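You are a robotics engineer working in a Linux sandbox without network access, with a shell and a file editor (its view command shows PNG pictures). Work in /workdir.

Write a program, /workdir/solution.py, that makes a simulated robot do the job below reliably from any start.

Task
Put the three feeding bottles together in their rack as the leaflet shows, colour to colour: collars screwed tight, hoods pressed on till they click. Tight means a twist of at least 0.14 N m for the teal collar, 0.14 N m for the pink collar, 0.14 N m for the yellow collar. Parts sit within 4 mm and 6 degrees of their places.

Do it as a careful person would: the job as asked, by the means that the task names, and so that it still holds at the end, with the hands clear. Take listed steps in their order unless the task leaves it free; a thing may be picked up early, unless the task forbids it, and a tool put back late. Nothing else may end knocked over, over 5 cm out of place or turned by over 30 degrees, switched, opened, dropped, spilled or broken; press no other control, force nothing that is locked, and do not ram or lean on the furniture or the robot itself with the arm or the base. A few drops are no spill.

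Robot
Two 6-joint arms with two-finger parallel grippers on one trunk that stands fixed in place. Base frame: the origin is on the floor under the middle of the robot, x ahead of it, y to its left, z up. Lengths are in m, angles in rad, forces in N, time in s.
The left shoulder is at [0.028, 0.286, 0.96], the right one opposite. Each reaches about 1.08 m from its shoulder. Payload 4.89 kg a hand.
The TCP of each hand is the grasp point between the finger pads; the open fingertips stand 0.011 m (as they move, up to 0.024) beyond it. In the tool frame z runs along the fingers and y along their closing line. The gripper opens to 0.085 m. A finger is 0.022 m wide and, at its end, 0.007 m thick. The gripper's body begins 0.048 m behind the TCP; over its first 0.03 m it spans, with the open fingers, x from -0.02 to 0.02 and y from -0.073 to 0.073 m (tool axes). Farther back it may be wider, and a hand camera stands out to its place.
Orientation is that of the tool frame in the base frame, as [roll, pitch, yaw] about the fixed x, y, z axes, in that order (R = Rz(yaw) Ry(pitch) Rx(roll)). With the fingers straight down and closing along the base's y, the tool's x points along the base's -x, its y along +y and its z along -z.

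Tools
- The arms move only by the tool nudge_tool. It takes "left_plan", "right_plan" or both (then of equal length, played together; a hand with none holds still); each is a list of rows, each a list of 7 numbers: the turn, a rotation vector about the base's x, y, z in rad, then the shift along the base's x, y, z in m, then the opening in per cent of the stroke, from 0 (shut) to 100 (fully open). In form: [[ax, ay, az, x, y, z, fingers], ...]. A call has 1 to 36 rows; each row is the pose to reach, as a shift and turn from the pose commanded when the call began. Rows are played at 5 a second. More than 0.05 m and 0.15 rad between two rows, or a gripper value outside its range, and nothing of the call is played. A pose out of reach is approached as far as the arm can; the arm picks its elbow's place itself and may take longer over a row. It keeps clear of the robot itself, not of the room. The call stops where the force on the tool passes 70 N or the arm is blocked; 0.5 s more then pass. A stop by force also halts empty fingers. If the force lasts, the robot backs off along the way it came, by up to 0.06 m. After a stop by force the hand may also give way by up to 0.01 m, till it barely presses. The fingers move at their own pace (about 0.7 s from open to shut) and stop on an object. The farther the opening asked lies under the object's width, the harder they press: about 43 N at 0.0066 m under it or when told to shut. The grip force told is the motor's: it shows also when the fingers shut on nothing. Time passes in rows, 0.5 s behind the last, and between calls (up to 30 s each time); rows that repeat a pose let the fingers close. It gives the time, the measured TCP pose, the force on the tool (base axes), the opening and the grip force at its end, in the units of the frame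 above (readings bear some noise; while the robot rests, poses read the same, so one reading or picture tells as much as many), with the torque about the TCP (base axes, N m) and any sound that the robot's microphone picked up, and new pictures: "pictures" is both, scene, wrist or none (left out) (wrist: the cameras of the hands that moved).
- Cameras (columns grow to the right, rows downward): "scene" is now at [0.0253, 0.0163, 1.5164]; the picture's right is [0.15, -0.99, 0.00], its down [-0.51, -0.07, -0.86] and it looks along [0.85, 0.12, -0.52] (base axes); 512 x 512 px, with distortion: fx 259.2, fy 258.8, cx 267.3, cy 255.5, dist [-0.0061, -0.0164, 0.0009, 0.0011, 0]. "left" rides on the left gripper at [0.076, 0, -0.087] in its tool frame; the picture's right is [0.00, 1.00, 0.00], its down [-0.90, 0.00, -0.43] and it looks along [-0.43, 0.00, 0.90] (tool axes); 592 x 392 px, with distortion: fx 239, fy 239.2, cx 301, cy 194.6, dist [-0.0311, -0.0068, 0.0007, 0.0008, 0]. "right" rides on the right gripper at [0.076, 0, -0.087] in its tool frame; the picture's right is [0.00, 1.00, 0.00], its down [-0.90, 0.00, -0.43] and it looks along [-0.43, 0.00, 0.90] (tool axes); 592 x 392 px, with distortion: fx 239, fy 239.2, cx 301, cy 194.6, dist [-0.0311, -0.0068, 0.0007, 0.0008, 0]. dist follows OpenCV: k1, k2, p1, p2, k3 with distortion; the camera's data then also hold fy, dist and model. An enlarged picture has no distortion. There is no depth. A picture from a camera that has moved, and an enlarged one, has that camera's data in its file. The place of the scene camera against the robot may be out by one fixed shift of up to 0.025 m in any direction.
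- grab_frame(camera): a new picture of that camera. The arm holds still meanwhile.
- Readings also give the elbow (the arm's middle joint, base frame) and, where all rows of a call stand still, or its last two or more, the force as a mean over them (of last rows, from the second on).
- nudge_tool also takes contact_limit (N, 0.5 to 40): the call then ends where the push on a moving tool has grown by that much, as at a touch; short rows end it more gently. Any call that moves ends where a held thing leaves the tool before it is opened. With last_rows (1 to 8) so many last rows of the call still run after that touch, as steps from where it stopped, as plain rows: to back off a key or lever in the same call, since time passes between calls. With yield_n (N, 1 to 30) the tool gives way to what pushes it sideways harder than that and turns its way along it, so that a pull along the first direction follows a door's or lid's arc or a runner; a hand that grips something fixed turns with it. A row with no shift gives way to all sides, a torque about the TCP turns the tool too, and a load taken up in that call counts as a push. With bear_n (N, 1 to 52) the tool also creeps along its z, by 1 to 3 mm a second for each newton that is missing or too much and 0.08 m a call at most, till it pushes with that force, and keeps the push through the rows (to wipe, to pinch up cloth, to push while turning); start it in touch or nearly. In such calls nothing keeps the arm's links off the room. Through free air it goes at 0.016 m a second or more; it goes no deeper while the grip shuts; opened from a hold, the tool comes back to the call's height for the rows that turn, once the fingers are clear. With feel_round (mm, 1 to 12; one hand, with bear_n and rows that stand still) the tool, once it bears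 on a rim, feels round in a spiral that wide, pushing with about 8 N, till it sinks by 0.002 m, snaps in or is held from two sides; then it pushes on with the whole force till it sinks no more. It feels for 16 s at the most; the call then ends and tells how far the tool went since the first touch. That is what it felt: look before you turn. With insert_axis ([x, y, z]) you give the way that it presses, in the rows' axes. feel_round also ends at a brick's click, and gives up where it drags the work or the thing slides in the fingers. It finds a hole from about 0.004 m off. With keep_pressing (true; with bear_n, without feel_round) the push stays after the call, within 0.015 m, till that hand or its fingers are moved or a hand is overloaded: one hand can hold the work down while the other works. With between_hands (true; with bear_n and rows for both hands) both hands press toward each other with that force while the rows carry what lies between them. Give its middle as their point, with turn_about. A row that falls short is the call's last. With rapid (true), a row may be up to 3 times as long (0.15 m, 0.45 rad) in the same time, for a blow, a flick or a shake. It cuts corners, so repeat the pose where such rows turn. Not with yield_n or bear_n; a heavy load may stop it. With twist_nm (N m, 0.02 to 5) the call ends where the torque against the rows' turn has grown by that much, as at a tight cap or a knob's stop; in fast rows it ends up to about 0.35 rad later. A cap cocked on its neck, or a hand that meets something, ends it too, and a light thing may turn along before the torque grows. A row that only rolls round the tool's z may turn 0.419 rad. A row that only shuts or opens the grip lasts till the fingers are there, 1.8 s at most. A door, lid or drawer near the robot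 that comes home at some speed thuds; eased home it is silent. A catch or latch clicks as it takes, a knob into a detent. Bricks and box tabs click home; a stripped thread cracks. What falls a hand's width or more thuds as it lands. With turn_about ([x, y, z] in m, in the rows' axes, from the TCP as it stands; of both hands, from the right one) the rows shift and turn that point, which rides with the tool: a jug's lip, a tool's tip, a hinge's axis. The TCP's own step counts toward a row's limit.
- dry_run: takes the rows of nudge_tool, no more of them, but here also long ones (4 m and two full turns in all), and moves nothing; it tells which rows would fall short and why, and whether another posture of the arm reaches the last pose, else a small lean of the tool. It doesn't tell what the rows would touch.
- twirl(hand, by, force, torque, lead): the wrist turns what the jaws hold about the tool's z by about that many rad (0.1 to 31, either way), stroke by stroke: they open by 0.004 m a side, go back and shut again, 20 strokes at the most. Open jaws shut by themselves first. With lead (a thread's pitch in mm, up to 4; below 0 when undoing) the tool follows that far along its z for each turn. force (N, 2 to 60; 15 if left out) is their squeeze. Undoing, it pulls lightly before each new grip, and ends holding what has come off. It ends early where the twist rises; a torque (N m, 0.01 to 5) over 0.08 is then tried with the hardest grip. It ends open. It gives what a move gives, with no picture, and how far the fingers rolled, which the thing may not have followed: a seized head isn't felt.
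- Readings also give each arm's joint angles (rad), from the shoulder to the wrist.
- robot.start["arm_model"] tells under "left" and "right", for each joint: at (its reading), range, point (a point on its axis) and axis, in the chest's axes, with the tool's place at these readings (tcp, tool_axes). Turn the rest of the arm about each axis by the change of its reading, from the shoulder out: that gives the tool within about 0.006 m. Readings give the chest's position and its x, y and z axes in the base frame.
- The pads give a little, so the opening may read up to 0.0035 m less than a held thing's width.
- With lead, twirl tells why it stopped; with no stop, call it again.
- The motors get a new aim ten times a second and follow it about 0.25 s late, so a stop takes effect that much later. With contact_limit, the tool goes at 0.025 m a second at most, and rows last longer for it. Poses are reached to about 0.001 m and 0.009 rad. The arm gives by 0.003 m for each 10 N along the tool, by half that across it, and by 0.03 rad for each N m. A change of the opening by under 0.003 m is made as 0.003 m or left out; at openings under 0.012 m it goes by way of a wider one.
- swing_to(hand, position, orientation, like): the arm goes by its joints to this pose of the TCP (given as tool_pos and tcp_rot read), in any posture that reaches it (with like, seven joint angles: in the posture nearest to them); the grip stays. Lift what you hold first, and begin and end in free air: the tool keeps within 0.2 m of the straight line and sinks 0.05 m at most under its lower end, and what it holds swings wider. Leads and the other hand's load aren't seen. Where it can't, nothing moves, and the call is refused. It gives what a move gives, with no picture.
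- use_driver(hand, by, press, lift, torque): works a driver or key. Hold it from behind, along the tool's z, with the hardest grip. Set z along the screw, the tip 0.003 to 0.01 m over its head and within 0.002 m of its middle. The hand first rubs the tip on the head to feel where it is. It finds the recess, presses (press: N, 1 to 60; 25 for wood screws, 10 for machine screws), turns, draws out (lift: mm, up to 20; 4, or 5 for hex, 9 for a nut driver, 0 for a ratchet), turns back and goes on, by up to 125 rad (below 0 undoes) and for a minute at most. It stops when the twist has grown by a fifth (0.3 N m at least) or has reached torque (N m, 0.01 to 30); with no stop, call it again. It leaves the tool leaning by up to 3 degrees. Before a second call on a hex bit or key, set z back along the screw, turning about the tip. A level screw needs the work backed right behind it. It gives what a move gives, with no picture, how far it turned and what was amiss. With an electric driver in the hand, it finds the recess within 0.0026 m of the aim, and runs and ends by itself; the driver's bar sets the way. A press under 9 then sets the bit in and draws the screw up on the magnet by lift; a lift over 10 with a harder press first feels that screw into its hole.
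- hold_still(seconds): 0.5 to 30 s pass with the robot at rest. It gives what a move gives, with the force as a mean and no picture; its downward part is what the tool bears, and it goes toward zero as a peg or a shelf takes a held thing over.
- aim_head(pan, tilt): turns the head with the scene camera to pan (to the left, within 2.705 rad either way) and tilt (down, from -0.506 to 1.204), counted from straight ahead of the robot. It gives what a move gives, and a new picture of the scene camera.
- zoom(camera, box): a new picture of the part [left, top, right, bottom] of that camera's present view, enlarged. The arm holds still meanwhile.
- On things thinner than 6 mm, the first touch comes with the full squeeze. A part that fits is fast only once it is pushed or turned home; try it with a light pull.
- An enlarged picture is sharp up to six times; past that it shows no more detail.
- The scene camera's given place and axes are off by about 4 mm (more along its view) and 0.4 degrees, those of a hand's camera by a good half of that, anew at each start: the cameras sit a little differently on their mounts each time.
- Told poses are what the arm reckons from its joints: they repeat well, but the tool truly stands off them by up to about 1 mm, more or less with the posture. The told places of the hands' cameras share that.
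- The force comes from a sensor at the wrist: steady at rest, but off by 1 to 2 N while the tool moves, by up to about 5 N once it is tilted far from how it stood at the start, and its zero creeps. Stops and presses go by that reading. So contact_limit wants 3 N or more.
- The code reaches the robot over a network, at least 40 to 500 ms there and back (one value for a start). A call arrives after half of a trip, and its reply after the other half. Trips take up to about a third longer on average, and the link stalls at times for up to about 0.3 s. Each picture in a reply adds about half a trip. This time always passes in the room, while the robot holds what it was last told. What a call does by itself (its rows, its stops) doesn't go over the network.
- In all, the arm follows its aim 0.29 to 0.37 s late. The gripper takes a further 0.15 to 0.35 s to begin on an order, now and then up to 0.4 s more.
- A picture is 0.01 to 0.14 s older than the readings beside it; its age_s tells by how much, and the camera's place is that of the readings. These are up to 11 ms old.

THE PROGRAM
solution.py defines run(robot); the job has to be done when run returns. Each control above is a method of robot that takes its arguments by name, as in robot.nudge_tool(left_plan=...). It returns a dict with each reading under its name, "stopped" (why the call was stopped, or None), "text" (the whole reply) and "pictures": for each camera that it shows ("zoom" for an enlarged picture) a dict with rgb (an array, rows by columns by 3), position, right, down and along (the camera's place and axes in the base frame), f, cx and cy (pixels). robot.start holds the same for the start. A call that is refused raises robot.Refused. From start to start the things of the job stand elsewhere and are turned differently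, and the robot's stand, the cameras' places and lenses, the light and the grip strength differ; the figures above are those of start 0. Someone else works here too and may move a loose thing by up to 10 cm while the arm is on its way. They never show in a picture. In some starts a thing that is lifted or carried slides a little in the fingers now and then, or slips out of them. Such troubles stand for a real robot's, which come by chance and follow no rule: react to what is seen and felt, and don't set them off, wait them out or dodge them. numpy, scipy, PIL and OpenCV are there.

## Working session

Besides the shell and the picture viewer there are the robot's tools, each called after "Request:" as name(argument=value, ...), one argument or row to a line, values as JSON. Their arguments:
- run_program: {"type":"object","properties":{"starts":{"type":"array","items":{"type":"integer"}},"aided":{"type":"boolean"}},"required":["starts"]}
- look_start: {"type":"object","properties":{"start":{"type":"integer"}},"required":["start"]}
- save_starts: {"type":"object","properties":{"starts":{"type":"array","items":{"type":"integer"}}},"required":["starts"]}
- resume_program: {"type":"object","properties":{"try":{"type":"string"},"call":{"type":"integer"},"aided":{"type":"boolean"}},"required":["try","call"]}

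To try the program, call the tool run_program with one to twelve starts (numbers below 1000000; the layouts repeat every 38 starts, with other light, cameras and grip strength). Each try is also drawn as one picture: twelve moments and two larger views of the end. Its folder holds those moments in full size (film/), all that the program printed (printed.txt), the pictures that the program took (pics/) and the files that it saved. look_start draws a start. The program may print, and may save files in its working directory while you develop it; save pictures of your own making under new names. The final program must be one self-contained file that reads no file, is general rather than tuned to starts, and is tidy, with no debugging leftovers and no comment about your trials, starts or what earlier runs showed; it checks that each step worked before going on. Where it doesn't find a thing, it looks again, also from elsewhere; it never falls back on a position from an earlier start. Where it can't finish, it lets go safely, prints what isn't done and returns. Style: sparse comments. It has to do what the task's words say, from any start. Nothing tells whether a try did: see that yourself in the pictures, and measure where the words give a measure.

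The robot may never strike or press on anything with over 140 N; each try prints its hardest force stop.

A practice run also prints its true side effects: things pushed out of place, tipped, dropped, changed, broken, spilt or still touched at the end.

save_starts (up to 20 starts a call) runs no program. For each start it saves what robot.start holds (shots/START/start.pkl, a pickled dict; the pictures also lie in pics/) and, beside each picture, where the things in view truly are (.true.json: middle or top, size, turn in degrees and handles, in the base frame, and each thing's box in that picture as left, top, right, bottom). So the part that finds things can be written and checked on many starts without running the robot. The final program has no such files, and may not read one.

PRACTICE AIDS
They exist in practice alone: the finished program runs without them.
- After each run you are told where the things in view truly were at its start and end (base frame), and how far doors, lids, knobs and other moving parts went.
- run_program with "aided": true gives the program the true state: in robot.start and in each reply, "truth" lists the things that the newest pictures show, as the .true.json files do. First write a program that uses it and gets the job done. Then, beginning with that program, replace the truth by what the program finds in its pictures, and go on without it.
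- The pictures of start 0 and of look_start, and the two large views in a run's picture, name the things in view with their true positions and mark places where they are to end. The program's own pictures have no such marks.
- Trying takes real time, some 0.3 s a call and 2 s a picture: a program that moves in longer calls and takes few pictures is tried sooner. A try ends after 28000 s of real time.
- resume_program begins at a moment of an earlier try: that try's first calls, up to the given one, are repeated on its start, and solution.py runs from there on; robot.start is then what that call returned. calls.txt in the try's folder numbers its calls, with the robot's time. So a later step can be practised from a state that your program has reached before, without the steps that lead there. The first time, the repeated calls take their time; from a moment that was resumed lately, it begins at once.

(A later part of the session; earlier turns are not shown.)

```bash
cd /workdir && cat src/e_arm.py src/f_scene.py
```

```text
# ---------------------------------------------------------------- the arms

STROKE = 0.085
# Along a finger: distance from its tip, thickness, half width.
FINGER = [(0, 0.007, 0.011), (0.005, 0.008, 0.011), (0.01, 0.009, 0.011), (0.02, 0.011, 0.011), (0.03, 0.013, 0.011),
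          (0.04, 0.022, 0.015), (0.05, 0.031, 0.02), (0.06, 0.031, 0.02)]


def tool_axes(bearing, tilt=0.0):
    """Fingers down and leaning toward the bearing; the camera rides on the other side."""
    return turned(bearing * UP) @ turned(vec(0, -tilt, 0)) @ np.diag([-1.0, 1, -1])


def fingertip(opening):
    """How far the fingertips stand beyond the TCP."""
    return math.sqrt(0.0575 ** 2 - (opening / 2 - 0.0056) ** 2) - 0.033


def finger_points(opening, side, sections=FINGER):
    return np.array([(x * half, side * (opening / 2 + y * thick), fingertip(opening) - back)
                     for back, thick, half in sections for x in (-1, -0.5, 0, 0.5, 1) for y in (0, 1)])


def hand_points(opening):
    """Points on the outside of the hand and its camera, in the tool frame."""
    palm = list(itertools.product((-0.02, 0, 0.02), np.linspace(-0.065, 0.065, 7), (-0.048, -0.078)))
    camera = list(itertools.product((0.05, 0.075, 0.1), (-0.025, 0, 0.025), (-0.072, -0.11)))
    wrist = [ring(0.045, z, 0.02)[0] for z in (-0.085, -0.12, -0.16)]
    return np.vstack([finger_points(opening, -1), finger_points(opening, 1), palm, camera, *wrist])


class Arm:
    def __init__(self, robot, readings, side):
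        self.robot, self.readings, self.side = robot, readings, side
        self.model = {key: np.array(value) for key, value in robot.start["arm_model"][side].items()}
        self.chest = np.array(readings["chest position"])
        self.root = self.chest + self.model["point"][0]
        self.lens = picture = robot.start["pictures"][side]
        at, axes = self.pose
        self.eye = (picture["position"] - at) @ axes
        self.eye_axes = np.array([picture[key] for key in ("right", "down", "along")]) @ axes
        self.mount, self.cast, self.calibrated = np.zeros(6), np.zeros(2), False
        self.opening = min(self.width, STROKE)
        self.load, self.grip, self.sounds = None, None, ""

    def call(self, control, **arguments):
        try:
            reply = getattr(self.robot, control)(**arguments)
        except self.robot.Refused as refusal:
            raise Trouble(f"{control} was refused: {refusal}") from None
        self.readings.update(reply)
        self.sounds += str(reply.get("heard") or "")
        return reply

    def read(self, name):
        return np.array(self.readings[f"{self.side}_{name}"])

    @property
    def pose(self):
        return self.read("tool_pos"), Rotation.from_euler("xyz", self.read("tcp_rot")).as_matrix()

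    @property
    def width(self):
        return float(self.read("grip_width"))

    def outward(self, point):
        return bearing_of(point - self.root)

    def swing(self, at, axes):
        """How far the hand is turned from facing outward."""
        return wrapped(bearing_of(axes[:, 1]) - np.pi / 2 - self.outward(at))

    def chain(self, joints):
        """The tool's pose at these joint angles, and each joint's point and axis."""
        turn, shift, points, axes = np.eye(3), self.chest, [], []
        for point, axis, angle in zip(self.model["point"], self.model["axis"], joints - self.model["at"]):
            points.append(turn @ point + shift)
            axes.append(turn @ axis)
            turn = turn @ cv2.Rodrigues(axis * angle)[0]
            shift = points[-1] - turn @ point
        return turn @ self.model["tcp"] + shift, turn @ self.model["tool_axes"].T, np.array(points), np.array(axes)

    def wrist(self, at, axes, margin=0.008):
        """Where the wrist's joints are at a pose; None if that is out of reach."""
        goal, joints = at + margin * heading(self.outward(at)), self.model["at"].copy()
        for _ in range(30):
            tcp, now, points, spins = self.chain(joints)
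            error = np.r_[goal - tcp, 0.3 * cv2.Rodrigues(axes @ now.T)[0].ravel()]
            if np.linalg.norm(error) < 0.0005:
                return points[4:]
            jacobian = np.vstack([np.cross(spins, tcp - points).T, 0.3 * spins.T])
            step = np.linalg.solve(jacobian.T @ jacobian + 1e-4 * np.eye(len(joints)), jacobian.T @ error)
            joints = np.clip(joints + step * min(1, 0.4 / np.abs(step).max()), *self.model["range"].T)
        return None

    def reaches(self, at, axes, margin=0.008):
        return self.wrist(at, axes, margin) is not None

    def move(self, *poses, step=0.04, turn=0.12, rest=1, **options):
        """Go in straight lines through these poses, or just points; gives the last reply."""
        start = at, axes = self.pose
        rows = []
        for pose in poses:
            to, to_axes = pose if isinstance(pose, tuple) else (pose, axes)
            spin = rotvec_of(to_axes @ axes.T)
            count = max(1, math.ceil(np.linalg.norm(to - at) / step), math.ceil(np.linalg.norm(spin) / turn))
            rows += [(at + (to - at) * s, turned(spin * s) @ axes) for s in np.arange(1, count + 1) / count]
            at, axes = to, to_axes
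        rows += [(at, axes)] * rest
        for first in range(0, len(rows), 36):
            batch = rows[first:first + 36]
            plan = [np.r_[rotvec_of(r @ start[1].T), p - start[0], 100 * self.opening / STROKE].tolist()
                    for p, r in batch]
            reply = self.call("nudge_tool", **{f"{self.side}_plan": plan}, **options)
            if reply["stopped"]:
                note("stop", reply["stopped"][:150] if "as much as was asked" not in reply["stopped"] else "touch", self)  #DBG
                break
            start = batch[-1]
        return reply

    def loosened(self, stopped):
        """Whether a move was stopped for a load that is still there after all."""
        if self.load and stopped and "left the tool" in stopped:
            self.check_load()
            return True
        return False

    def glide(self, pose, **options):
        """A move through free air, made good if it ends off its goal."""
        goal = pose if isinstance(pose, tuple) else (pose, self.pose[1])
        for _ in range(4):
            stopped = self.move(goal, **options)["stopped"]
            if stopped and not self.loosened(stopped):
                raise Trouble(f"the {self.side} arm was stopped: {stopped}")
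            miss = np.linalg.norm(self.pose[0] - goal[0])
            if miss < 0.0015:
                return
        if miss > 0.005:
            raise Trouble(f"the {self.side} arm fell short")

    def feel(self, point, force=4.0):
        """Go toward a point until something is touched; gives the way that is left."""
        left = np.inf
        for _ in range(4):
            stopped = self.move(point, step=0.003, rest=0, contact_limit=force)["stopped"]
            if self.loosened(stopped):
                continue
            before, left = left, float(np.linalg.norm(self.pose[0] - point))
            # The sensor's noise can pass for a touch, so a touch counts once it repeats.
            if not stopped or left < 0.002 or before - left < 0.001:
                break
        return float(np.linalg.norm(self.pose[0] - point))

    def jaws(self, opening):
        self.opening = min(opening, STROKE)
        if self.move(rest=2)["stopped"]:
            self.move(rest=2)

    def camera(self):
        at, axes = self.pose
        return at + axes @ self.eye, self.eye_axes @ axes.T

    def view(self, picture):
        view = View(picture, self.camera(), self.mount, self.cast)
        at, axes = self.pose
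        for side in (-1, 1):
            pad, knuckle = (finger_points(self.width, side, part) for part in (FINGER[:5], FINGER[4:]))
            view.hide(at + pad @ axes.T)
            view.hide(at + np.vstack([knuckle, [(0.02, side * y, -0.06) for y in (0.01, 0.075)]]) @ axes.T)
        view.hide(at + np.array(list(itertools.product((-0.02, 0.02), (-0.03, 0.03), (-0.052, -0.06)))) @ axes.T)
        return view

    def picture(self):
        return self.view(self.call("grab_frame", camera=self.side)["pictures"][self.side])

    def zoom(self, points, margin=0.01):
        """An enlarged picture that takes in these points."""
        eye, axes = self.camera()
        rays = (np.asarray(points) - eye) @ axes.T
        pixels = rays[:, :2] / rays[:, 2:] * self.lens["f"] + (self.lens["cx"], self.lens["cy"])
        size = vec(*self.lens["rgb"].shape[1::-1])
        extent = np.ptp(pixels, axis=0) + 2 * margin * self.lens["f"] / rays[:, 2].mean()
        extent = size * np.clip((extent / size).max(), 1 / 6, 1)
        corner = np.clip((pixels.min(0) + pixels.max(0) - extent) / 2, 0, size - extent)
        box = [int(x) for x in np.r_[corner, corner + extent]]
        return self.view(self.call("zoom", camera=self.side, box=box)["pictures"]["zoom"])

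    def check_load(self):
        """See how the load sits in the fingers; gives how far its foot is from where it was thought to be."""
        at, axes = self.pose
        part, gripped = self.load.moved(at, axes), self.read("finger_force") > 7
        if gripped or part.kind in SOFT:
            view = self.zoom(np.vstack([part.hull(), part.hull() - 0.02 * UP]), 0.006)
            squash = min(1, self.width / self.grip.width) if part.kind in SOFT else 1
            fit = fit_held(view, part, axes, at + axes[:, 2] * (fingertip(self.width) - 0.006), squash)
            keep("held", self, view, part.kind, part.foot, fit, True, {})  #DBG
            note("   moved", np.round((fit.foot - part.foot) @ axes * 1e3, 1))  #DBG
            if fit.score > 0.42:
                self.load = Part(part.kind, part.colour, (fit.foot - at) @ axes, axes.T @ fit.axes)
                return float(np.linalg.norm(fit.foot - part.foot))
        if not gripped:
            self.load = None
            raise Trouble(f"the {part.kind} slipped out of the fingers")
        return 0.0


# ---------------------------------------------------------------- what is known of the table

GOOD_FIT = {"bottle": 0.36, "vent": 0.6, "teat": 0.55, "collar": 0.55, "hood": 0.45}
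GOOD_TILTED_FIT = {"bottle": 0.36, "vent": 0.45, "teat": 0.47, "collar": 0.47, "hood": 0.45}
SEATED_FIT = 0.6
STATIONS = [[("right", 0.82, -0.17), ("left", 0.82, 0.52), ("left", 0.82, 0.22)],
            [("right", 0.68, -0.3), ("right", 0.8, 0.0), ("left", 0.68, 0.65), ("left", 0.66, 0.15),
             ("left", 0.88, 0.38)]]


@dataclass
class Sighting:
    part: Part
    view: View
    fit: Fit


class Scene:
    def __init__(self, robot):
        readings = dict(robot.start)
        self.arms = self.left, self.right = [Arm(robot, readings, side) for side in ("left", "right")]
        self.loose, self.trays, self.rack = [], [], None
        self.stacks = {colour: [] for colour in COLOURS}
        self.room = np.zeros(FIELD.shape[:2])

    def standing(self):
        return self.loose + [part for stack in self.stacks.values() for part in stack]

    def missing(self, kind):
        """The colours, in number at least, of which no part of this kind is accounted for."""
        known = [part.colour for part in self.standing() + [arm.load for arm in self.arms if arm.load]
                 if part.kind == kind]
        return [c for c in COLOURS if c not in known] if kind in CODED else COLOURS[len(known):]

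    def hole(self, colour):
        return self.rack.foot + self.rack.axes @ RACK.holes[colour]

    def off_rack(self, points):
        return RACK.gap((points - self.rack.foot) @ self.rack.axes)

    def off_trays(self, points):
        return np.min([TRAY.gap((points - tray.foot) @ tray.axes) for tray in self.trays]
                      + [np.ones(np.shape(points)[:-1])], 0)

    def floor(self, point):
        return vec(point[0], point[1], TABLE + TRAY_FLOOR * (self.off_trays(point) < 0))

    def clearance(self, points, skip=()):
        """The least gap that these points keep from anything on their way straight down."""
        heights, lowest = points[:, 2] - TABLE, points[points[:, 2].argmin()]
        if lowest[2] < self.floor(lowest)[2] + 0.001:
            return -0.02
        gaps = [part.gap(points) for part in self.standing() if part not in skip]
        gaps.append(np.where(heights < TRAY.height + 0.0015, np.abs(self.off_trays(points) + 0.0005) - 0.0025, 1))
        gaps.append(np.where(heights < RACK.height + 0.0015, self.off_rack(points), 1))
        return float(np.min(gaps))

    def headroom(self, arm, at, axes):
        """How far the hand must rise from a pose to pass over everything, with more to spare while a part is lost."""
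        tallest = max([part.top for part in self.standing()] + [TABLE + 0.102])
        spare = 0.028 if arm.load else 0.05 if any(self.missing(kind) for kind in KINDS) else 0.02
        points = np.vstack([hand_points(arm.opening)] + ([arm.load.hull()] if arm.load else []))
        return max(0.0, tallest + spare - (at + points @ axes.T)[:, 2].min())

    def rise(self, arm):
        at, axes = arm.pose
        way = self.headroom(arm, at, axes)
        if way > 0.002:
            arm.glide(at + way * UP, step=0.02, rest=0)

    def carry(self, arm, at, axes):
        """Go to a pose up in the air, without turning the wrist the wrong way round."""
        (now, now_axes), swing = arm.pose, arm.swing(*arm.pose)
        if abs(swing - arm.swing(at, axes)) > 2.4:
            arm.glide(((now + at) / 2, turned(-swing * UP) @ now_axes), step=0.03, rest=0)
        arm.glide((at, axes), step=0.03)

    def park(self, arm):
        place = vec(0.52, math.copysign(0.44, arm.root[1]), TABLE + 0.31)
        if np.linalg.norm(arm.pose[0] - place) > 0.02:
            self.rise(arm)
            self.carry(arm, place, tool_axes(0))

    def travel(self, arm, at, axes, opening=None):
        """Go over everything and down to a pose; the fingers take a new opening only up there."""
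        self.park(self.right if arm is self.left else self.left)
        self.rise(arm)
        arm.opening = arm.opening if opening is None else opening
        way = self.headroom(arm, at, axes)
        self.carry(arm, at + way * UP, axes)
        if way > 0.001 and arm.feel(at) > 0.004:
            raise Trouble(f"something is in the way of the {arm.side} hand")

    def look_pose(self, arm, point, swing=0.0, tilt=0.0, distance=0.23, slant=0.14):
        """A pose from which the camera sees a point beside the fingers and their load."""
        for tilt in np.arange(tilt, 0.9, 0.1):
            axes = tool_axes(arm.outward(point) + swing, tilt)
            ray = axes @ unit(vec(-slant, 0, 1))
            at = point - distance * ray - axes @ arm.eye
            at = at + ray * self.headroom(arm, at, axes) / ray[2]
            if arm.reaches(at, axes):
                return at, axes
        return None

    def look_at(self, arm, point, slant=0.14):
        pose = self.look_pose(arm, point, slant=slant)
        if pose is None:
            raise Trouble(f"the {arm.side} camera can't get near enough")
        self.travel(arm, *pose, None if arm.load else STROKE)

    def close_up(self, arm, points, margin=0.012, skip=()):
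        """An enlarged picture of some points, with what stands before them masked."""
        view = arm.zoom(points, margin)
        depth = np.linalg.norm(points.mean(0) - view.at)
        for part in self.standing() + ([arm.load.moved(*arm.pose)] if arm.load else []):
            if part not in skip and np.linalg.norm(part.middle - view.at) < depth + 0.005:
                view.hide(part.hull())
        return view

    def inspect(self, arm, guess, reach=0.012, skip=(), near=False, depth=0.0, tilts=()):
        """What an enlarged picture shows of a part near a guess, or near it at other tilts; None if nothing.

        Near: the part is known to be there, and the fingers may hide some of it.
        """
        kind, shape = guess.kind, guess.shape
        view = self.close_up(arm, guess.hull(), reach + 0.008 * (len(tilts) > 0), skip)
        fits = [fit_leaning(view, shape, guess.foot, guess.axes, min(reach, 0.012))] if guess.tilt else []
        if len(tilts) or not guess.tilt:
            fits.append(fit_standing(view, shape, guess.spot, reach, depth if arm.calibrated else 0.01))
        if len(tilts):
            fits.append(fit_lying(view, kind, guess.spot, reach, tilts))
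        fit = max(fits, key=lambda fit: fit.score * painted(view, kind, fit.foot, fit.axes)
                  + (0 if not lean(fit.axes) else -0.15 if lean(fit.axes) < 0.15 else -0.05))
        shares = view.paint(kind, fit.foot, fit.axes)
        colour = max(shares, key=shares.get, default=None)
        least = (GOOD_TILTED_FIT if lean(fit.axes) else GOOD_FIT)[kind] * (0.8 if near else 1)
        good = fit.score > least and fit.shown > (0.35 if near else 0.5)
        if colour and not near:
            good = good and shares[colour] > (0.3 if kind == "bottle" else 0.4 if lean(fit.axes) else 0.5)
        keep("inspect", arm, view, kind, guess.foot, fit, good, shares, axes=guess.axes, tilts=tilts, reach=reach, rivals=[(round(f.score, 2), round(lean(f.axes), 2)) for f in fits])  #DBG
        return Sighting(Part(kind, colour, fit.foot, fit.axes), view, fit) if good else None

    def settled(self, part):
        """A seen part, with an upright one set exactly on the floor that it stands on."""
        if not part.tilt and part.foot[2] < TABLE + 0.016 and not (self.rack and self.off_rack(part.foot) < 0):
            part.foot = self.floor(part.foot)
        return part

    def calibrate(self, arm, wide):
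        """Learn how the camera sits on the hand, by looking at one part from several sides."""
        options = [(kind, self.floor(foot)) for kind in ("vent", "collar", "teat")
                   for foot, _ in likely_spots(wide, kind, 0.7)]
        for kind, foot in sorted(options, key=lambda option: apart(option[1], arm.root))[:3]:
            sightings = []
            for angles in ((0, 0), (1.3, 0), (-1.3, 0), (0, 0.45, 0.3)):
                pose = self.look_pose(arm, foot + 0.015 * UP, *angles)
                if pose:
                    self.travel(arm, *pose)
                    seen = self.inspect(arm, Part(kind, None, foot))
                    if not seen:
                        break
                    foot = self.floor(seen.part.foot)
                    sightings.append((seen.view, seen.fit))
            if len(sightings) < 3:
                continue
            mount, _ = solve_mount(sightings, arm.mount, foot[2])
            sightings = [(view, fit_standing(view, SHAPES[kind], foot, 0.008, 0.002)) for view, _ in sightings]
            mount, miss = solve_mount(sightings, mount, foot[2])
            note("mount", arm.side, kind, len(sightings), np.round(mount * 1e3, 1), round(miss * 1e3, 2))  #DBG
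            if miss < 0.0005:
                arm.mount, arm.calibrated = mount, True
                return

    def set_rack(self, fit):
        """Take a new pose of the rack, and with it of what stands in it."""
        before = {colour: self.hole(colour) for colour in COLOURS if self.stacks[colour]}
        self.rack = fit
        for colour, hole in before.items():
            if apart(hole, self.hole(colour)) > 0.002:
                for part in self.stacks[colour]:
                    part.foot[:2] = self.hole(colour)[:2]

    def find_trays(self, wide):
        wood, shown = bare_wood(wide, TRAY.height)
        for foot, angle, merit in likely_slabs(np.where(shown, ~wood, 0.5), TRAY, 3):
            fit = fit_slab(wide, TRAY, foot, angle, 0.003)
            if merit > 0.5: note("tray", np.round(fit.foot * 1e3), round(angle, 2), round(merit, 2), round(fit.score, 2), round(fit.shown, 2))  #DBG
            if merit > 0.6 and fit.shown > 0.6:
                rivals = [tray for tray in self.trays if apart(tray.foot, foot) < 0.2]
                if all(apart(tray.foot, wide.at) > apart(fit.foot, wide.at) - 0.1 for tray in rivals):
                    self.trays = [tray for tray in self.trays if tray not in rivals] + [fit]

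    def find_rack(self, arm, wide):
        """Look where the picture suggests, then where the rack was last seen."""
        guesses = [(foot, angle) for foot, angle, _ in likely_racks(wide)]
        guesses += [(self.rack.foot, bearing_of(self.rack.axes[:, 0]))] if self.rack else []
        for foot, angle in guesses:
            view = arm.zoom(foot + RACK.contour(None)[0] @ turned(angle * UP).T)
            fit = fit_rack(view, foot, angle, 0.009, 3)
            keep("rack", arm, view, "rack", foot, fit, bool(fit), {})  #DBG
            if fit and fit.shown > 0.6:
                self.set_rack(fit)
                return True
        return False

    def enter(self, seen):
        """Count a seen part among the loose ones, if it is one that is missing."""
        if not seen:
            return False
        part, missing = self.settled(seen.part), self.missing(seen.part.kind)
        twin = any(np.linalg.norm(part.middle - other.middle) < 0.02 for other in self.loose)
        if twin or not (part.colour in missing if part.kind in CODED else missing):
            return False
        self.loose.append(part)
        return True

    def find_upright(self, arm, wide):
        for kind in ("collar", "vent", "teat", "bottle", "hood"):
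            misses = 0
            for foot, _ in likely_spots(wide, kind, 0.24 if kind == "bottle" else 0.4) if self.missing(kind) else ():
                taken = any(apart(part.middle, foot) < 0.035 for part in self.standing())
                if self.missing(kind) and misses < 5 and not taken and not (self.rack and self.off_rack(foot) < 0.01):
                    misses += not self.enter(self.inspect(arm, Part(kind, None, self.floor(foot))))

    def survey(self):
        """Find the rack, the trays and the upright loose parts anew; gives the wide pictures."""
        self.loose, rack_seen, wides = [], False, []
        votes = np.zeros(FIELD.shape[:2])
        for stations in STATIONS:
            for side, x, y in stations:
                arm = getattr(self, side)
                pose = vec(x, y, TABLE + 0.31), tool_axes(0, 0.15 * (x > 0.85))
                self.travel(arm, *pose, None if arm.load else STROKE)
                wide = arm.picture()
                if not arm.calibrated:
                    arm.cast = wide.cast = colour_cast(wide)
                    self.find_trays(wide)
                    self.calibrate(arm, wide)
                    self.travel(arm, *pose)
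                    wide = arm.picture()
                self.find_trays(wide)
                if arm is self.left and (not rack_seen or apart(self.rack.foot, wide.at) < 0.2):
                    rack_seen = self.find_rack(arm, wide) or rack_seen
                self.find_upright(arm, wide)
                wood, shown = bare_wood(wide)
                votes += 2 * wood - shown * 1.0
                wides.append(wide)
            if rack_seen and not any(self.missing(kind) for kind in KINDS):
                break
        self.room = ndimage.distance_transform_edt(ndimage.median_filter(votes, 3) > 0) * CELL
        note("survey", {k: self.missing(k) for k in KINDS if self.missing(k)}, len(self.trays), rack_seen)  #DBG
        if not rack_seen:
            raise Trouble("the rack is not in sight")
        return wides

    def find_fallen(self, kind, wides):
        """Search the table and the rack's top for parts of a kind that rest in any way."""
        ground = (self.room > 0.006) | (self.off_trays(FIELD) < 0.01) | (self.off_rack(FIELD) < 0.01)
        region, rests, spots, tried = ndimage.maximum_filter(ground, 25), SHAPES[kind].rests, [], []
        for wide in wides:
            for part in self.standing():
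                wide.hide(part.hull())
            spots += likely_spots(wide, kind, 0.3, rests, self.missing(kind), region)
        for spot, merit in sorted(spots, key=lambda option: -option[1]):
            if not self.missing(kind) or len(tried) == 8:
                return
            if any(apart(spot, other) < 0.025 for other in tried + [part.spot for part in self.loose]):
                continue
            tried.append(spot)
            note("fallen?", kind, np.round(spot, 3), round(merit, 2))  #DBG
            arm = min(self.arms, key=lambda arm: apart(arm.root, spot))
            if self.look_pose(arm, spot + 0.025 * UP, slant=0.3):
                self.look_at(arm, spot + 0.025 * UP, 0.3)
                floors = [self.floor(spot)] + [spot + RACK.height * UP] * bool(self.off_rack(spot) < 0.02)
                seen = [self.inspect(arm, Part(kind, None, floor), 0.02 + SHAPES[kind].height / 6,
                                     tilts=(0.35, *rests[1:])) for floor in floors]
                self.enter(max(filter(None, seen), key=lambda seen: seen.fit.score, default=None))

    def seat(self, colour, kind):
        """A part as it would sit in its place."""
        under = self.stacks[colour][:KINDS.index(kind)]
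        middle = under[-1].foot if under else self.hole(colour)
        return Part(kind, colour, vec(middle[0], middle[1], TABLE + HANDLING[kind].seat))

    def is_seated(self, colour, kind):
        seat = self.seat(colour, kind)
        seen = self.inspect(self.left, seat, 0.005, self.stacks[colour], depth=0.006)
        note("   seated", seen and np.round((seen.part.foot - seat.foot) * 1e3, 1))  #DBG
        return bool(seen and seen.fit.score > SEATED_FIT and apart(seen.part.foot, seat.foot) < 0.004
                    and seen.part.foot[2] < seat.foot[2] + 0.003 and (kind not in CODED or seen.part.colour == colour))

    def take_stock(self, colour):
        """See what stands in one of the rack's holes; a part that sits askew on it counts as loose."""
        stack = self.stacks[colour]
        self.look_at(self.left, self.hole(colour) + 0.11 * UP, 0.3)
        for index, kind in reversed(list(enumerate(KINDS))):
            if self.is_seated(colour, kind):
                for lower in KINDS[len(stack):index + 1]:
                    stack.append(self.seat(colour, lower))
                return
            known = len(stack) >= index
            del stack[index:]
            if known and self.missing(kind) and self.enter(self.inspect(
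                    self.left, self.seat(colour, kind), 0.015, stack, depth=0.012, tilts=(0.2, 0.4, 0.6))):
                return

    def look_around(self):
        """Account for every part."""
        wides = self.survey()
        if any(self.stacks.values()) or self.missing("bottle"):
            for colour in COLOURS:
                self.take_stock(colour)
        for kind in KINDS:
            if self.missing(kind):
                self.find_fallen(kind, wides)
        note("stock", [len(s) for s in self.stacks.values()], {k: self.missing(k) for k in KINDS if self.missing(k)})  #DBG
```

```bash
cd /workdir && cat src/g_job.py
```

```text
# ---------------------------------------------------------------- moving parts

PLAY = 0.013
SWINGS = np.radians(np.arange(-105, 106, 15))
PITCH_RANGE = (-1.05, 0.7)
UPRIGHT_ENOUGH = 0.6


@dataclass
class Plan:
    cost: float
    at: np.ndarray
    axes: np.ndarray
    gap: float = 0.0


def upright_pitch(axis):
    """The hand's pitch that makes this direction of the tool frame point up."""
    return math.atan2(-axis[0], -axis[2])


def best_rest(kind, pitch):
    """For a load that is upright at a pitch of the hand: the least tilt it can be left at, and the pitch for that."""
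    for rest in SHAPES[kind].rests:
        wanted = pitch - math.copysign(rest, pitch)
        possible = float(np.clip(wanted, *PITCH_RANGE))
        if abs(wanted - possible) <= (0.2 if rest else HANDLING[kind].rights):
            return rest, possible
    return np.pi, float(np.clip(pitch, *PITCH_RANGE))


class Handler(Scene):
    def best_plan(self, arm, plans, opening, skip):
        """The cheapest of some plans that is in reach, counting how near it comes to the neighbours."""
        points = hand_points(opening)
        for plan in plans:
            plan.gap = self.clearance(plan.at + points @ plan.axes.T, skip)
            plan.cost += np.interp(plan.gap, (-0.02, 0.001, 0.003, 0.008, 0.02), (20, 3, 0.8, 0.1, 0))
        for plan in sorted(plans, key=lambda plan: plan.cost):
            joints = arm.wrist(plan.at, plan.axes)
            if joints is not None and arm.reaches(plan.at + UP * self.headroom(arm, plan.at, plan.axes), plan.axes):
                if self.clearance(joints - 0.08 * UP) > 0.06:
                    return plan
        return None

    def grips_along(self, arm, part, most_tilt):
        grip, plans = HANDLING[part.kind].along, []
        leaning = turned(part.tilt * unit(np.cross(UP, part.axes[:, 2])))
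        for swing, tilt, (rank, tips) in itertools.product(SWINGS, np.arange(0, most_tilt + 0.01, 0.1),
                                                           enumerate(grip.levels)):
            if not tilt or abs(swing) < 1.1:
                axes = leaning @ tool_axes(arm.outward(part.foot) + swing, tilt)
                at = part.foot + part.axes[:, 2] * (tips + 0.011 * math.sin(tilt)) - axes[:, 2] * fingertip(grip.width)
                plans.append(Plan(0.12 * abs(swing) + 1.5 * tilt + 0.3 * rank, at, axes))
        return plans

    def grips_across(self, arm, part):
        """Grips on a fallen part; the cheap ones let the wrist turn it upright, or toward that."""
        grip, axis, plans = HANDLING[part.kind].across, part.axes[:, 2], []
        outward, points = arm.outward(part.middle), hand_points(grip.width + PLAY)
        swings = SWINGS if part.tilt > 2.95 else [wrapped(bearing_of(way * axis) - outward) for way in (1, -1)]
        for swing, pitch, roll, level, depth in itertools.product(swings, np.linspace(*PITCH_RANGE, 15),
                                                                  (0, -0.3, 0.3), grip.levels, (0.01, 0.005)):
            if abs(swing) > 2.5 or (roll and part.tilt > 2.95):
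                continue
            axes = turned(roll * axis) @ tool_axes(outward + swing, pitch)
            at = part.foot + level * axis - axes[:, 2] * (fingertip(grip.width) - depth)
            upright = upright_pitch(axis @ axes)
            rest, release = best_rest(part.kind, upright)
            spare = abs(abs(upright - release) - rest)
            low = at + points @ axes.T
            low = low[low[:, 2] < TABLE + 0.09]
            unknown = (self.room[cells_of(low)] == 0) & (self.off_trays(low) > 0.02) & (self.off_rack(low) > 0.02)
            plans.append(Plan(1.5 * rest + 0.5 * spare + 0.12 * abs(swing) + abs(roll) + 40 * (0.01 - depth)
                              + 0.4 * ((pitch + 0.15) ** 2 + (release + 0.15) ** 2)
                              + 0.01 * (unknown & (part.gap(low) > 0.02)).sum(), at, axes))
        return plans

    def plan_grip(self, arm, part, most_tilt=0.8):
        """The best pose of the hand on a part, or None; and the grip that goes with it."""
        along = part.tilt < UPRIGHT_ENOUGH
        grip = HANDLING[part.kind].along if along else HANDLING[part.kind].across
        plans = self.grips_along(arm, part, most_tilt) if along else self.grips_across(arm, part)
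        # The way up is planned as if the part were held already.
        arm.load = part.moved(-plans[0].at @ plans[0].axes, plans[0].axes.T)
        plan = self.best_plan(arm, plans, grip.width + PLAY, [part])
        arm.load = None
        return plan, grip

    def plan_release(self, arm, spot, skip=(), pitch=None):
        """A pose of the hand that sets its load on a spot: upright, or as it comes with a given pitch of the hand."""
        up, plans = arm.load.axes[:, 2], []
        side = unit(vec(0, 1, 0) - up[1] * up)
        facing = np.array([np.cross(side, up), side, up]) if pitch is None else tool_axes(0, pitch)
        for swing in SWINGS:
            axes = turned((arm.outward(spot) + swing) * UP) @ facing
            at = spot - arm.load.moved(np.zeros(3), axes).spot
            lowest = (at + hand_points(arm.grip.width) @ axes.T)[:, 2].min()
            plans.append(Plan(0.12 * abs(swing), at + UP * max(0, self.floor(spot)[2] + 0.002 - lowest), axes))
        return self.best_plan(arm, plans, arm.grip.width + PLAY, skip)

    def confirm(self, arm, part, near=False):
        """Make sure that a loose part is still there, and how; gives how far its place had to be corrected."""
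        if near:
            seen = self.inspect(arm, part, 0.005, [part], near)
        else:
            seen = self.inspect(arm, part, 0.015, [part], tilts=(0.35, *part.shape.rests[1:]))
        if not seen or not (near or seen.part.colour == part.colour):
            raise Trouble(f"the {part.kind} is no longer where it was")
        before, now = part.middle, self.settled(seen.part)
        part.foot, part.axes = now.foot, now.axes
        return part.middle - before

    def pick(self, arm, part):
        self.look_at(arm, part.middle, 0.4 if part.kind == "bottle" else 0.2)
        self.confirm(arm, part)
        plan, grip = self.plan_grip(arm, part)
        if plan is None:
            raise Trouble(f"the {part.kind} is out of reach")
        if part.tilt < UPRIGHT_ENOUGH:
            hover = part.axes[:, 2] * (part.shape.height + 0.012 - grip.levels[0])
        else:
            hover = UP * (part.top + 0.012 - (plan.at + plan.axes[:, 2] * fingertip(grip.width))[2])
        self.travel(arm, plan.at + hover, plan.axes, grip.width + PLAY)
        if arm.feel(plan.at + self.confirm(arm, part, near=True)) > 0.003:
            raise Trouble(f"something is in the way of gripping the {part.kind}")
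        self.confirm(arm, part, near=True)
        arm.jaws(grip.shut)
        note("grip", part.kind, "tilt %.2f cost %.1f gap %.0f swing %.1f pitch %.2f" % (part.tilt, plan.cost, plan.gap * 1e3, arm.swing(*arm.pose), upright_pitch(plan.axes[2])), arm)  #DBG
        if part.kind not in SOFT and abs(arm.width - grip.width + 0.001) > 0.003:
            arm.jaws(grip.width + PLAY)
            raise Trouble(f"the fingers missed the {part.kind}")
        at, axes = arm.pose
        arm.grip, arm.load = grip, Part(part.kind, part.colour, (part.foot - at) @ axes * vec(1, 0, 1),
                                        tool_axes(0, upright_pitch(part.axes[:, 2] @ axes)).T)
        self.loose.remove(part)
        arm.glide(at + 0.03 * UP, step=0.006, rest=0)
        self.rise(arm)

    def lower(self, arm, spot, skip=(), pitch=None):
        """Bring the load down on a spot by feel and let it go there; gives it, or None if it sticks on the way."""
        def planned():
            plan = self.plan_release(arm, spot, skip, pitch)
            if plan is None:
                raise Trouble(f"no way to set the {arm.load.kind} down")
            return plan.at, plan.axes

        handling = HANDLING[arm.load.kind]
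        at, axes = planned()
        self.travel(arm, at + handling.entry * UP, axes)
        if arm.check_load() > 0.001:
            at, axes = planned()
        arm.glide((at + handling.entry * UP, axes), step=0.01)
        arm.feel(at - 0.001 * UP)
        short = arm.pose[0][2] - at[2]
        note("lower", arm.load.kind, "short %.1f" % (short * 1e3), arm)  #DBG
        if short > handling.short:
            arm.glide(at + handling.entry * UP, step=0.01)
            return None
        part, arm.load = arm.load.moved(*arm.pose), None
        arm.jaws(arm.grip.width + PLAY)
        return part

    def free_spots(self, arms, size):
        """Bare places that these arms reach with ease, the best first; on a tray nothing can roll away."""
        on_tray = -self.off_trays(FIELD) - 0.006
        room = np.min([np.maximum(self.room, on_tray), self.off_rack(FIELD)]
                      + [part.gap(FIELD) for part in self.standing()], 0)
        way = np.array([np.linalg.norm((FIELD - arm.root)[..., :2], axis=-1) for arm in arms])
        merit = (np.minimum(room, 0.075) + 0.02 * (on_tray > 0) - 0.02 * way.max(0)
                 - 0.5 * np.maximum(np.abs(way - 0.7).max(0) - 0.12, 0))
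        return [self.floor(FIELD[cell]) for cell in peaks(np.where(room > size + 0.008, merit, -1), 21, -1)[:8]]

    def put_aside(self, arm, arms):
        """Set the load down where these arms reach it, as near to upright as the wrist can turn it."""
        arm.check_load()
        kind, shape = arm.load.kind, arm.load.shape
        upright = upright_pitch(arm.load.axes[:, 2])
        rest, pitch = best_rest(kind, upright)
        pitch = None if pitch == upright else pitch
        spots = self.free_spots(arms, max(shape.radius, shape.height / 2 * bool(rest)))
        plans = [(self.plan_release(arm, spot, (), pitch), spot) for spot in spots]
        spots = [(plan.cost + 0.3 * rank, spot) for rank, (plan, spot) in enumerate(plans) if plan]
        for _, spot in sorted(spots, key=lambda option: option[0])[:3]:
            note("aside", kind, np.round(spot, 3), "upright at %.2f rest %.2f" % (upright, rest), pitch)  #DBG
            part = self.lower(arm, spot, (), pitch)
            if part:
                self.loose.append(part if rest else Part(kind, part.colour, spot))
                self.rise(arm)
                return self.loose[-1]
        raise Trouble(f"no free place for the {kind}")

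    def hand_for(self, part):
        if part.tilt < UPRIGHT_ENOUGH:
            plan, _ = self.plan_grip(self.left, part, 0.3)
            awkward = plan is None or plan.gap < 0.002
            return self.right if awkward and self.plan_grip(self.right, part)[0] else self.left
        plans = [self.plan_grip(arm, part)[0] for arm in self.arms]
        costs = [plan.cost if plan else np.inf for plan in plans]
        return self.right if costs[1] + 0.5 < costs[0] else self.left

    def fetch(self, kind, colour):
        """Get a part upright into the left hand."""
        parts = [part for part in self.loose if part.kind == kind and (kind not in CODED or part.colour == colour)]
        if not parts:
            raise Trouble(f"no {kind} is in sight")
        # What lies on the rack comes first, as it may be in the way.
        part = min(parts, key=lambda part: apart(part.foot, self.left.root) - (self.off_rack(part.middle) < 0))
        arm = self.hand_for(part)
        for _ in range(5):
            self.pick(arm, part)
            if arm is self.left and arm.grip is HANDLING[kind].along:
                return
            part = self.put_aside(arm, {arm, self.left})
            arm = self.hand_for(part) if part.tilt else self.left
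        raise Trouble(f"the {kind} won't stand up")

    def let_go(self, arm):
        """Set down whatever the hand holds, where it is if need be, and take the hand away."""
        if arm.load:
            try:
                self.put_aside(arm, [arm])
            except Trouble:
                if arm.load:
                    at, axes = arm.pose
                    arm.feel(at - UP * (arm.load.moved(at, axes).spot[2] - TABLE))
                    arm.load = None
                    arm.jaws(arm.grip.width + PLAY)
        self.park(arm)


# ---------------------------------------------------------------- the job

ON_LEDGE, TIGHT_SEAT, LEAD = 0.0365, 0.090, 0.0035 / math.tau
TIGHT_TWIST, MOST_TWIST = 0.2, 0.3
HOOD_HEIGHT = 0.0445
ATTEMPTS = 6


class Job(Handler):
    def __init__(self, robot):
        super().__init__(robot)
        self.rack_shift, self.checked = np.zeros(3), False

    def sight_top(self, colour):
        """Look anew at what the next part goes onto: a hole of the rack, or the top of a stack."""
        arm, stack = self.left, self.stacks[colour]
        if not stack:
            hole = self.hole(colour) + RACK.height * UP
            self.look_at(arm, hole)
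            view = self.close_up(arm, hole + ring(0.045, 0)[0])
            fit = fit_rack(view, self.rack.foot, bearing_of(self.rack.axes[:, 0]), 0.006, 1)
            keep("rack", arm, view, "rack", self.rack.foot, fit, bool(fit), {})  #DBG
            if not fit:
                raise Trouble("the rack is no longer where it was")
            self.set_rack(fit)
            return
        top = stack[-1]
        self.look_at(arm, top.middle)
        seen = self.inspect(arm, top, 0.008, stack, near=True)
        if not seen:
            raise Trouble(f"the {colour} bottle is no longer as it was")
        top.foot[:2] = seen.part.foot[:2]

    def add(self, colour, kind):
        arm, stack = self.left, self.stacks[colour]
        self.fetch(kind, colour)
        arm.sounds = ""
        for _ in range(3):
            self.sight_top(colour)
            arm.check_load()
            seat = self.seat(colour, kind)
            if self.lower(arm, seat.foot, stack):
                break
        else:
            raise Trouble(f"the {kind} won't go on")
        stack.append(seat)
        self.rise(arm)
        if not self.is_seated(colour, kind):
            stack.pop()
            raise Trouble(f"the {kind} isn't seen in its place")

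    def grip_ledge(self, collar, bearing):
        """Shut the fingers on the collar's narrow top, with their tips on the ledge below it."""
        arm = self.left
        for _ in range(3):
            arm.glide((collar.foot + ON_LEDGE * UP, tool_axes(bearing)), turn=0.3, step=0.004)
            arm.jaws(0.04)
            width = arm.width
            if 0.045 < width < 0.052:
                if arm.read("ft_force")[2] > 3:
                    collar.foot[2] = arm.pose[0][2] - ON_LEDGE
                return
            note("ledge missed", arm)  #DBG
            arm.jaws(0.062)
            collar.foot[2] += 0.003 if width > 0.05 else -0.003
        raise Trouble("the fingers missed the collar's ledge")

    def stroke(self, collar, angle, push, turn):
        """Press a collar down, which holds its bottle fast in the rack, and turn it; gives the twist and the turn."""
        arm = self.left
        try:
            self.grip_ledge(collar, angle / 2)
            (at, axes), rest = arm.pose, arm.read("ft_torque")[2]
            stopped = arm.move(*[at] * 5, (at, turned(-angle * UP) @ axes), turn=turn, rest=0,
                               bear_n=push, twist_nm=MOST_TWIST)["stopped"]
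            twist = MOST_TWIST if stopped and "torque" in stopped else arm.read("ft_torque")[2] - rest
            gone = -rotvec_of(arm.pose[1] @ axes.T)[2]
            note("stroke", push, "twist %.2f gone %.2f z0 %.1f" % (twist, gone, at[2] * 1e3), (stopped or "")[8:17], arm)  #DBG
        finally:
            arm.jaws(0.062)
        collar.foot[2] = max(TABLE + TIGHT_SEAT, collar.foot[2] - gone * LEAD)
        return twist, gone

    def screw(self, colour):
        arm, stack = self.left, self.stacks[colour]
        collar = stack[-1]
        self.sight_top(colour)
        self.travel(arm, collar.foot + UP * 0.06, tool_axes(1.1), 0.062)
        for _ in range(8):
            if self.stroke(collar, 2.2, 15, 0.2)[0] > 0.1 and collar.foot[2] < TABLE + TIGHT_SEAT + 0.002:
                break
        for push in (30, 30, 30, 40, 40, 50):
            twist, gone = self.stroke(collar, 0.6, push, 0.025)
            if twist > TIGHT_TWIST and (gone < 0.15 or twist < MOST_TWIST):
                break
        else:
            raise Trouble("the collar won't come tight")
        self.rise(arm)
        seen = self.inspect(arm, collar, 0.004, stack, near=True, depth=0.006)
        if not seen or seen.part.foot[2] > TABLE + TIGHT_SEAT + 0.003:
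            raise Trouble("the collar is fast but not down")
        collar.foot, collar.fast = np.r_[seen.part.foot[:2], TABLE + TIGHT_SEAT], True

    def press(self, colour):
        def clicked():
            return "snap" in arm.sounds or "click" in arm.sounds

        arm, hood = self.left, self.stacks[colour][-1]
        top = hood.foot + UP * (HOOD_HEIGHT + fingertip(0))
        self.travel(arm, top + 0.012 * UP, tool_axes(arm.outward(top)), 0)
        if not 0.002 < arm.feel(top - 0.006 * UP, 3) < 0.012:
            raise Trouble("the hood isn't felt where it belongs")
        note("hood touch", arm)  #DBG
        for push in (15, 25, 35, 45, 52):
            if not clicked():
                arm.move(rest=8, bear_n=push, keep_pressing=True)
                note("press", push, arm, arm.sounds)  #DBG
        hood.fast, arm.sounds = clicked(), ""
        arm.glide(top + 0.03 * UP, step=0.01)
        if not hood.fast:
            raise Trouble("the hood didn't click")

    def holes_in_reach(self, shift):
        return all(self.left.reaches(self.hole(c) + shift + 0.2 * UP, tool_axes(0), 0.012) for c in COLOURS)

    def follow_rack(self, shift):
        """Find the rack after sliding it, and keep count of how far it has been slid."""
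        before = self.rack.foot
        self.set_rack(replace(self.rack, foot=before + shift))
        self.rack_shift += shift
        self.look_at(self.left, self.rack.foot + 0.1 * UP, 0.3)
        if not self.find_rack(self.left, self.left.picture()):
            raise Trouble("the rack is not in sight")
        self.rack_shift += self.rack.foot - before - shift
        note("rack shift", np.round(self.rack_shift * 1e3))  #DBG

    def draw_rack_in(self):
        """Slide the empty rack along the table until the hand can work upright over each hole."""
        arm, rack = self.left, self.rack
        border, options = rack.foot + RACK.contour(None, 0.004)[0] @ rack.axes.T, []
        for axis, sign in itertools.product((0, 1), (-1, 1)):
            way = sign * rack.axes[:, axis]
            far = next((d for d in np.arange(0.01, 0.16, 0.005) if self.holes_in_reach(d * way)), None)
            if far:
                fresh = border[self.off_rack(border + far * way) > 0.02] + far * way
                options.append(((self.room[cells_of(fresh)] == 0).any() + far + 0.03 * axis, far, way, axis))
        if not options:
            raise Trouble("the rack is out of reach")
        _, far, way, axis = min(options, key=lambda option: option[0])
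        hole = rack.foot + (0.085 * way if axis == 0 else 0) + 0.013 * UP
        bearing = arm.outward(hole) + wrapped(4 * (bearing_of(way) - arm.outward(hole))) / 4
        axes = tool_axes(bearing, 0 if arm.reaches(hole + 0.15 * UP, tool_axes(bearing)) else 0.25)
        at = hole - axes[:, 2] * fingertip(0)
        self.travel(arm, at + 0.025 * UP, axes, 0)
        if arm.feel(at) > 0.004:
            raise Trouble("the fingers missed the rack's hole")
        arm.move(at + (far + 0.018) * way, step=0.005, contact_limit=20)
        note("drag", far, arm)  #DBG
        arm.glide(arm.pose[0] - 0.012 * way)
        self.follow_rack(far * way)

    def push_rack_back(self):
        arm, rack = self.left, self.rack
        local = self.rack_shift @ rack.axes
        axis = int(np.abs(local).argmax())
        way, far = -np.sign(local[axis]) * rack.axes[:, axis], abs(local[axis])
        axes = tool_axes(bearing_of(way), 0.45)
        wall = rack.foot - way * (RACK.half[axis] + 0.011) + 0.013 * UP - axes[:, 2] * fingertip(0.03)
        self.travel(arm, wall - 0.02 * way, axes, 0.03)
        arm.move(wall + far * way, step=0.005, contact_limit=20)
        note("push", arm)  #DBG
        arm.glide(arm.pose[0] - 0.03 * way)
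        self.follow_rack(far * way)

    def fit_on(self, colour, kind):
        self.checked = False
        if len(self.stacks[colour]) == KINDS.index(kind):
            self.add(colour, kind)
        if kind == "collar":
            self.screw(colour)
        if kind == "hood":
            self.press(colour)

    def check_all(self):
        for colour in COLOURS:
            self.take_stock(colour)
        self.checked = True

    def start_afresh(self):
        for arm in self.arms:
            if arm.load:
                self.put_aside(arm, [arm])
        self.look_around()

    def is_done(self, colour, kind):
        stack, index = self.stacks[colour], KINDS.index(kind)
        return len(stack) > index and (stack[index].fast or kind not in ("collar", "hood"))

    def steps_left(self):
        """What remains to be done, in the leaflet's order: each step's name, action and whether it can be begun."""
        steps = []
        if self.rack and not any(self.stacks.values()) and not self.holes_in_reach(np.zeros(3)):
            steps.append(("drawing the rack in", self.draw_rack_in, True))
        for (index, kind), colour in itertools.product(enumerate(KINDS), COLOURS):
            if not self.is_done(colour, kind):
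                steps.append((f"the {colour} set's {kind}", partial(self.fit_on, colour, kind),
                              not index or self.is_done(colour, KINDS[index - 1])))
        if not self.checked:
            steps.append(("the last check", self.check_all, True))
        if np.linalg.norm(self.rack_shift) > 0.02:
            steps.append(("pushing the rack back", self.push_rack_back, True))
        return steps

    def work(self):
        """Take step after step; after any trouble, empty the hands and look at everything again."""
        tries, sure = Counter(), False
        sure = devlog.sure()  #DBG
        while True:
            steps = self.steps_left() if sure else [("looking around", self.start_afresh, True)]
            name, action = next(((name, action) for name, action, ready in steps if ready and tries[name] < ATTEMPTS),
                                (None, None))
            if not action:
                return
            tries[name] += 1
            checkpoint(self, name.replace("the ", "").replace(" set's ", "-") * sure)  #DBG
            try:
                action()
                tries["looking around"], sure = 0, True
            except (Trouble, ValueError) as trouble:
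                print(f"Trouble with {name}: {trouble}")
                note("TROUBLE", name, trouble, devlog.where(trouble))  #DBG
                sure = False


def run(robot):
    robot = devlog.wrap(robot)  #DBG
    job = Job(robot)
    devlog.restore(job, globals())  #DBG
    try:
        job.work()
    except devlog.Enough: return devlog.finish(job)  #DBG
    finally:
        for arm in job.arms:
            if devlog.G.calls >= devlog.G.until: break  #DBG
            try:
                job.let_go(arm)
            except Trouble as trouble:
                print(f"Trouble with clearing the {arm.side} hand: {trouble}")
    devlog.finish(job)  #DBG
    left = [name for name, _, _ in job.steps_left()]
    print("Not done: " + ", ".join(left) if left else "The three bottles are put together.")
```

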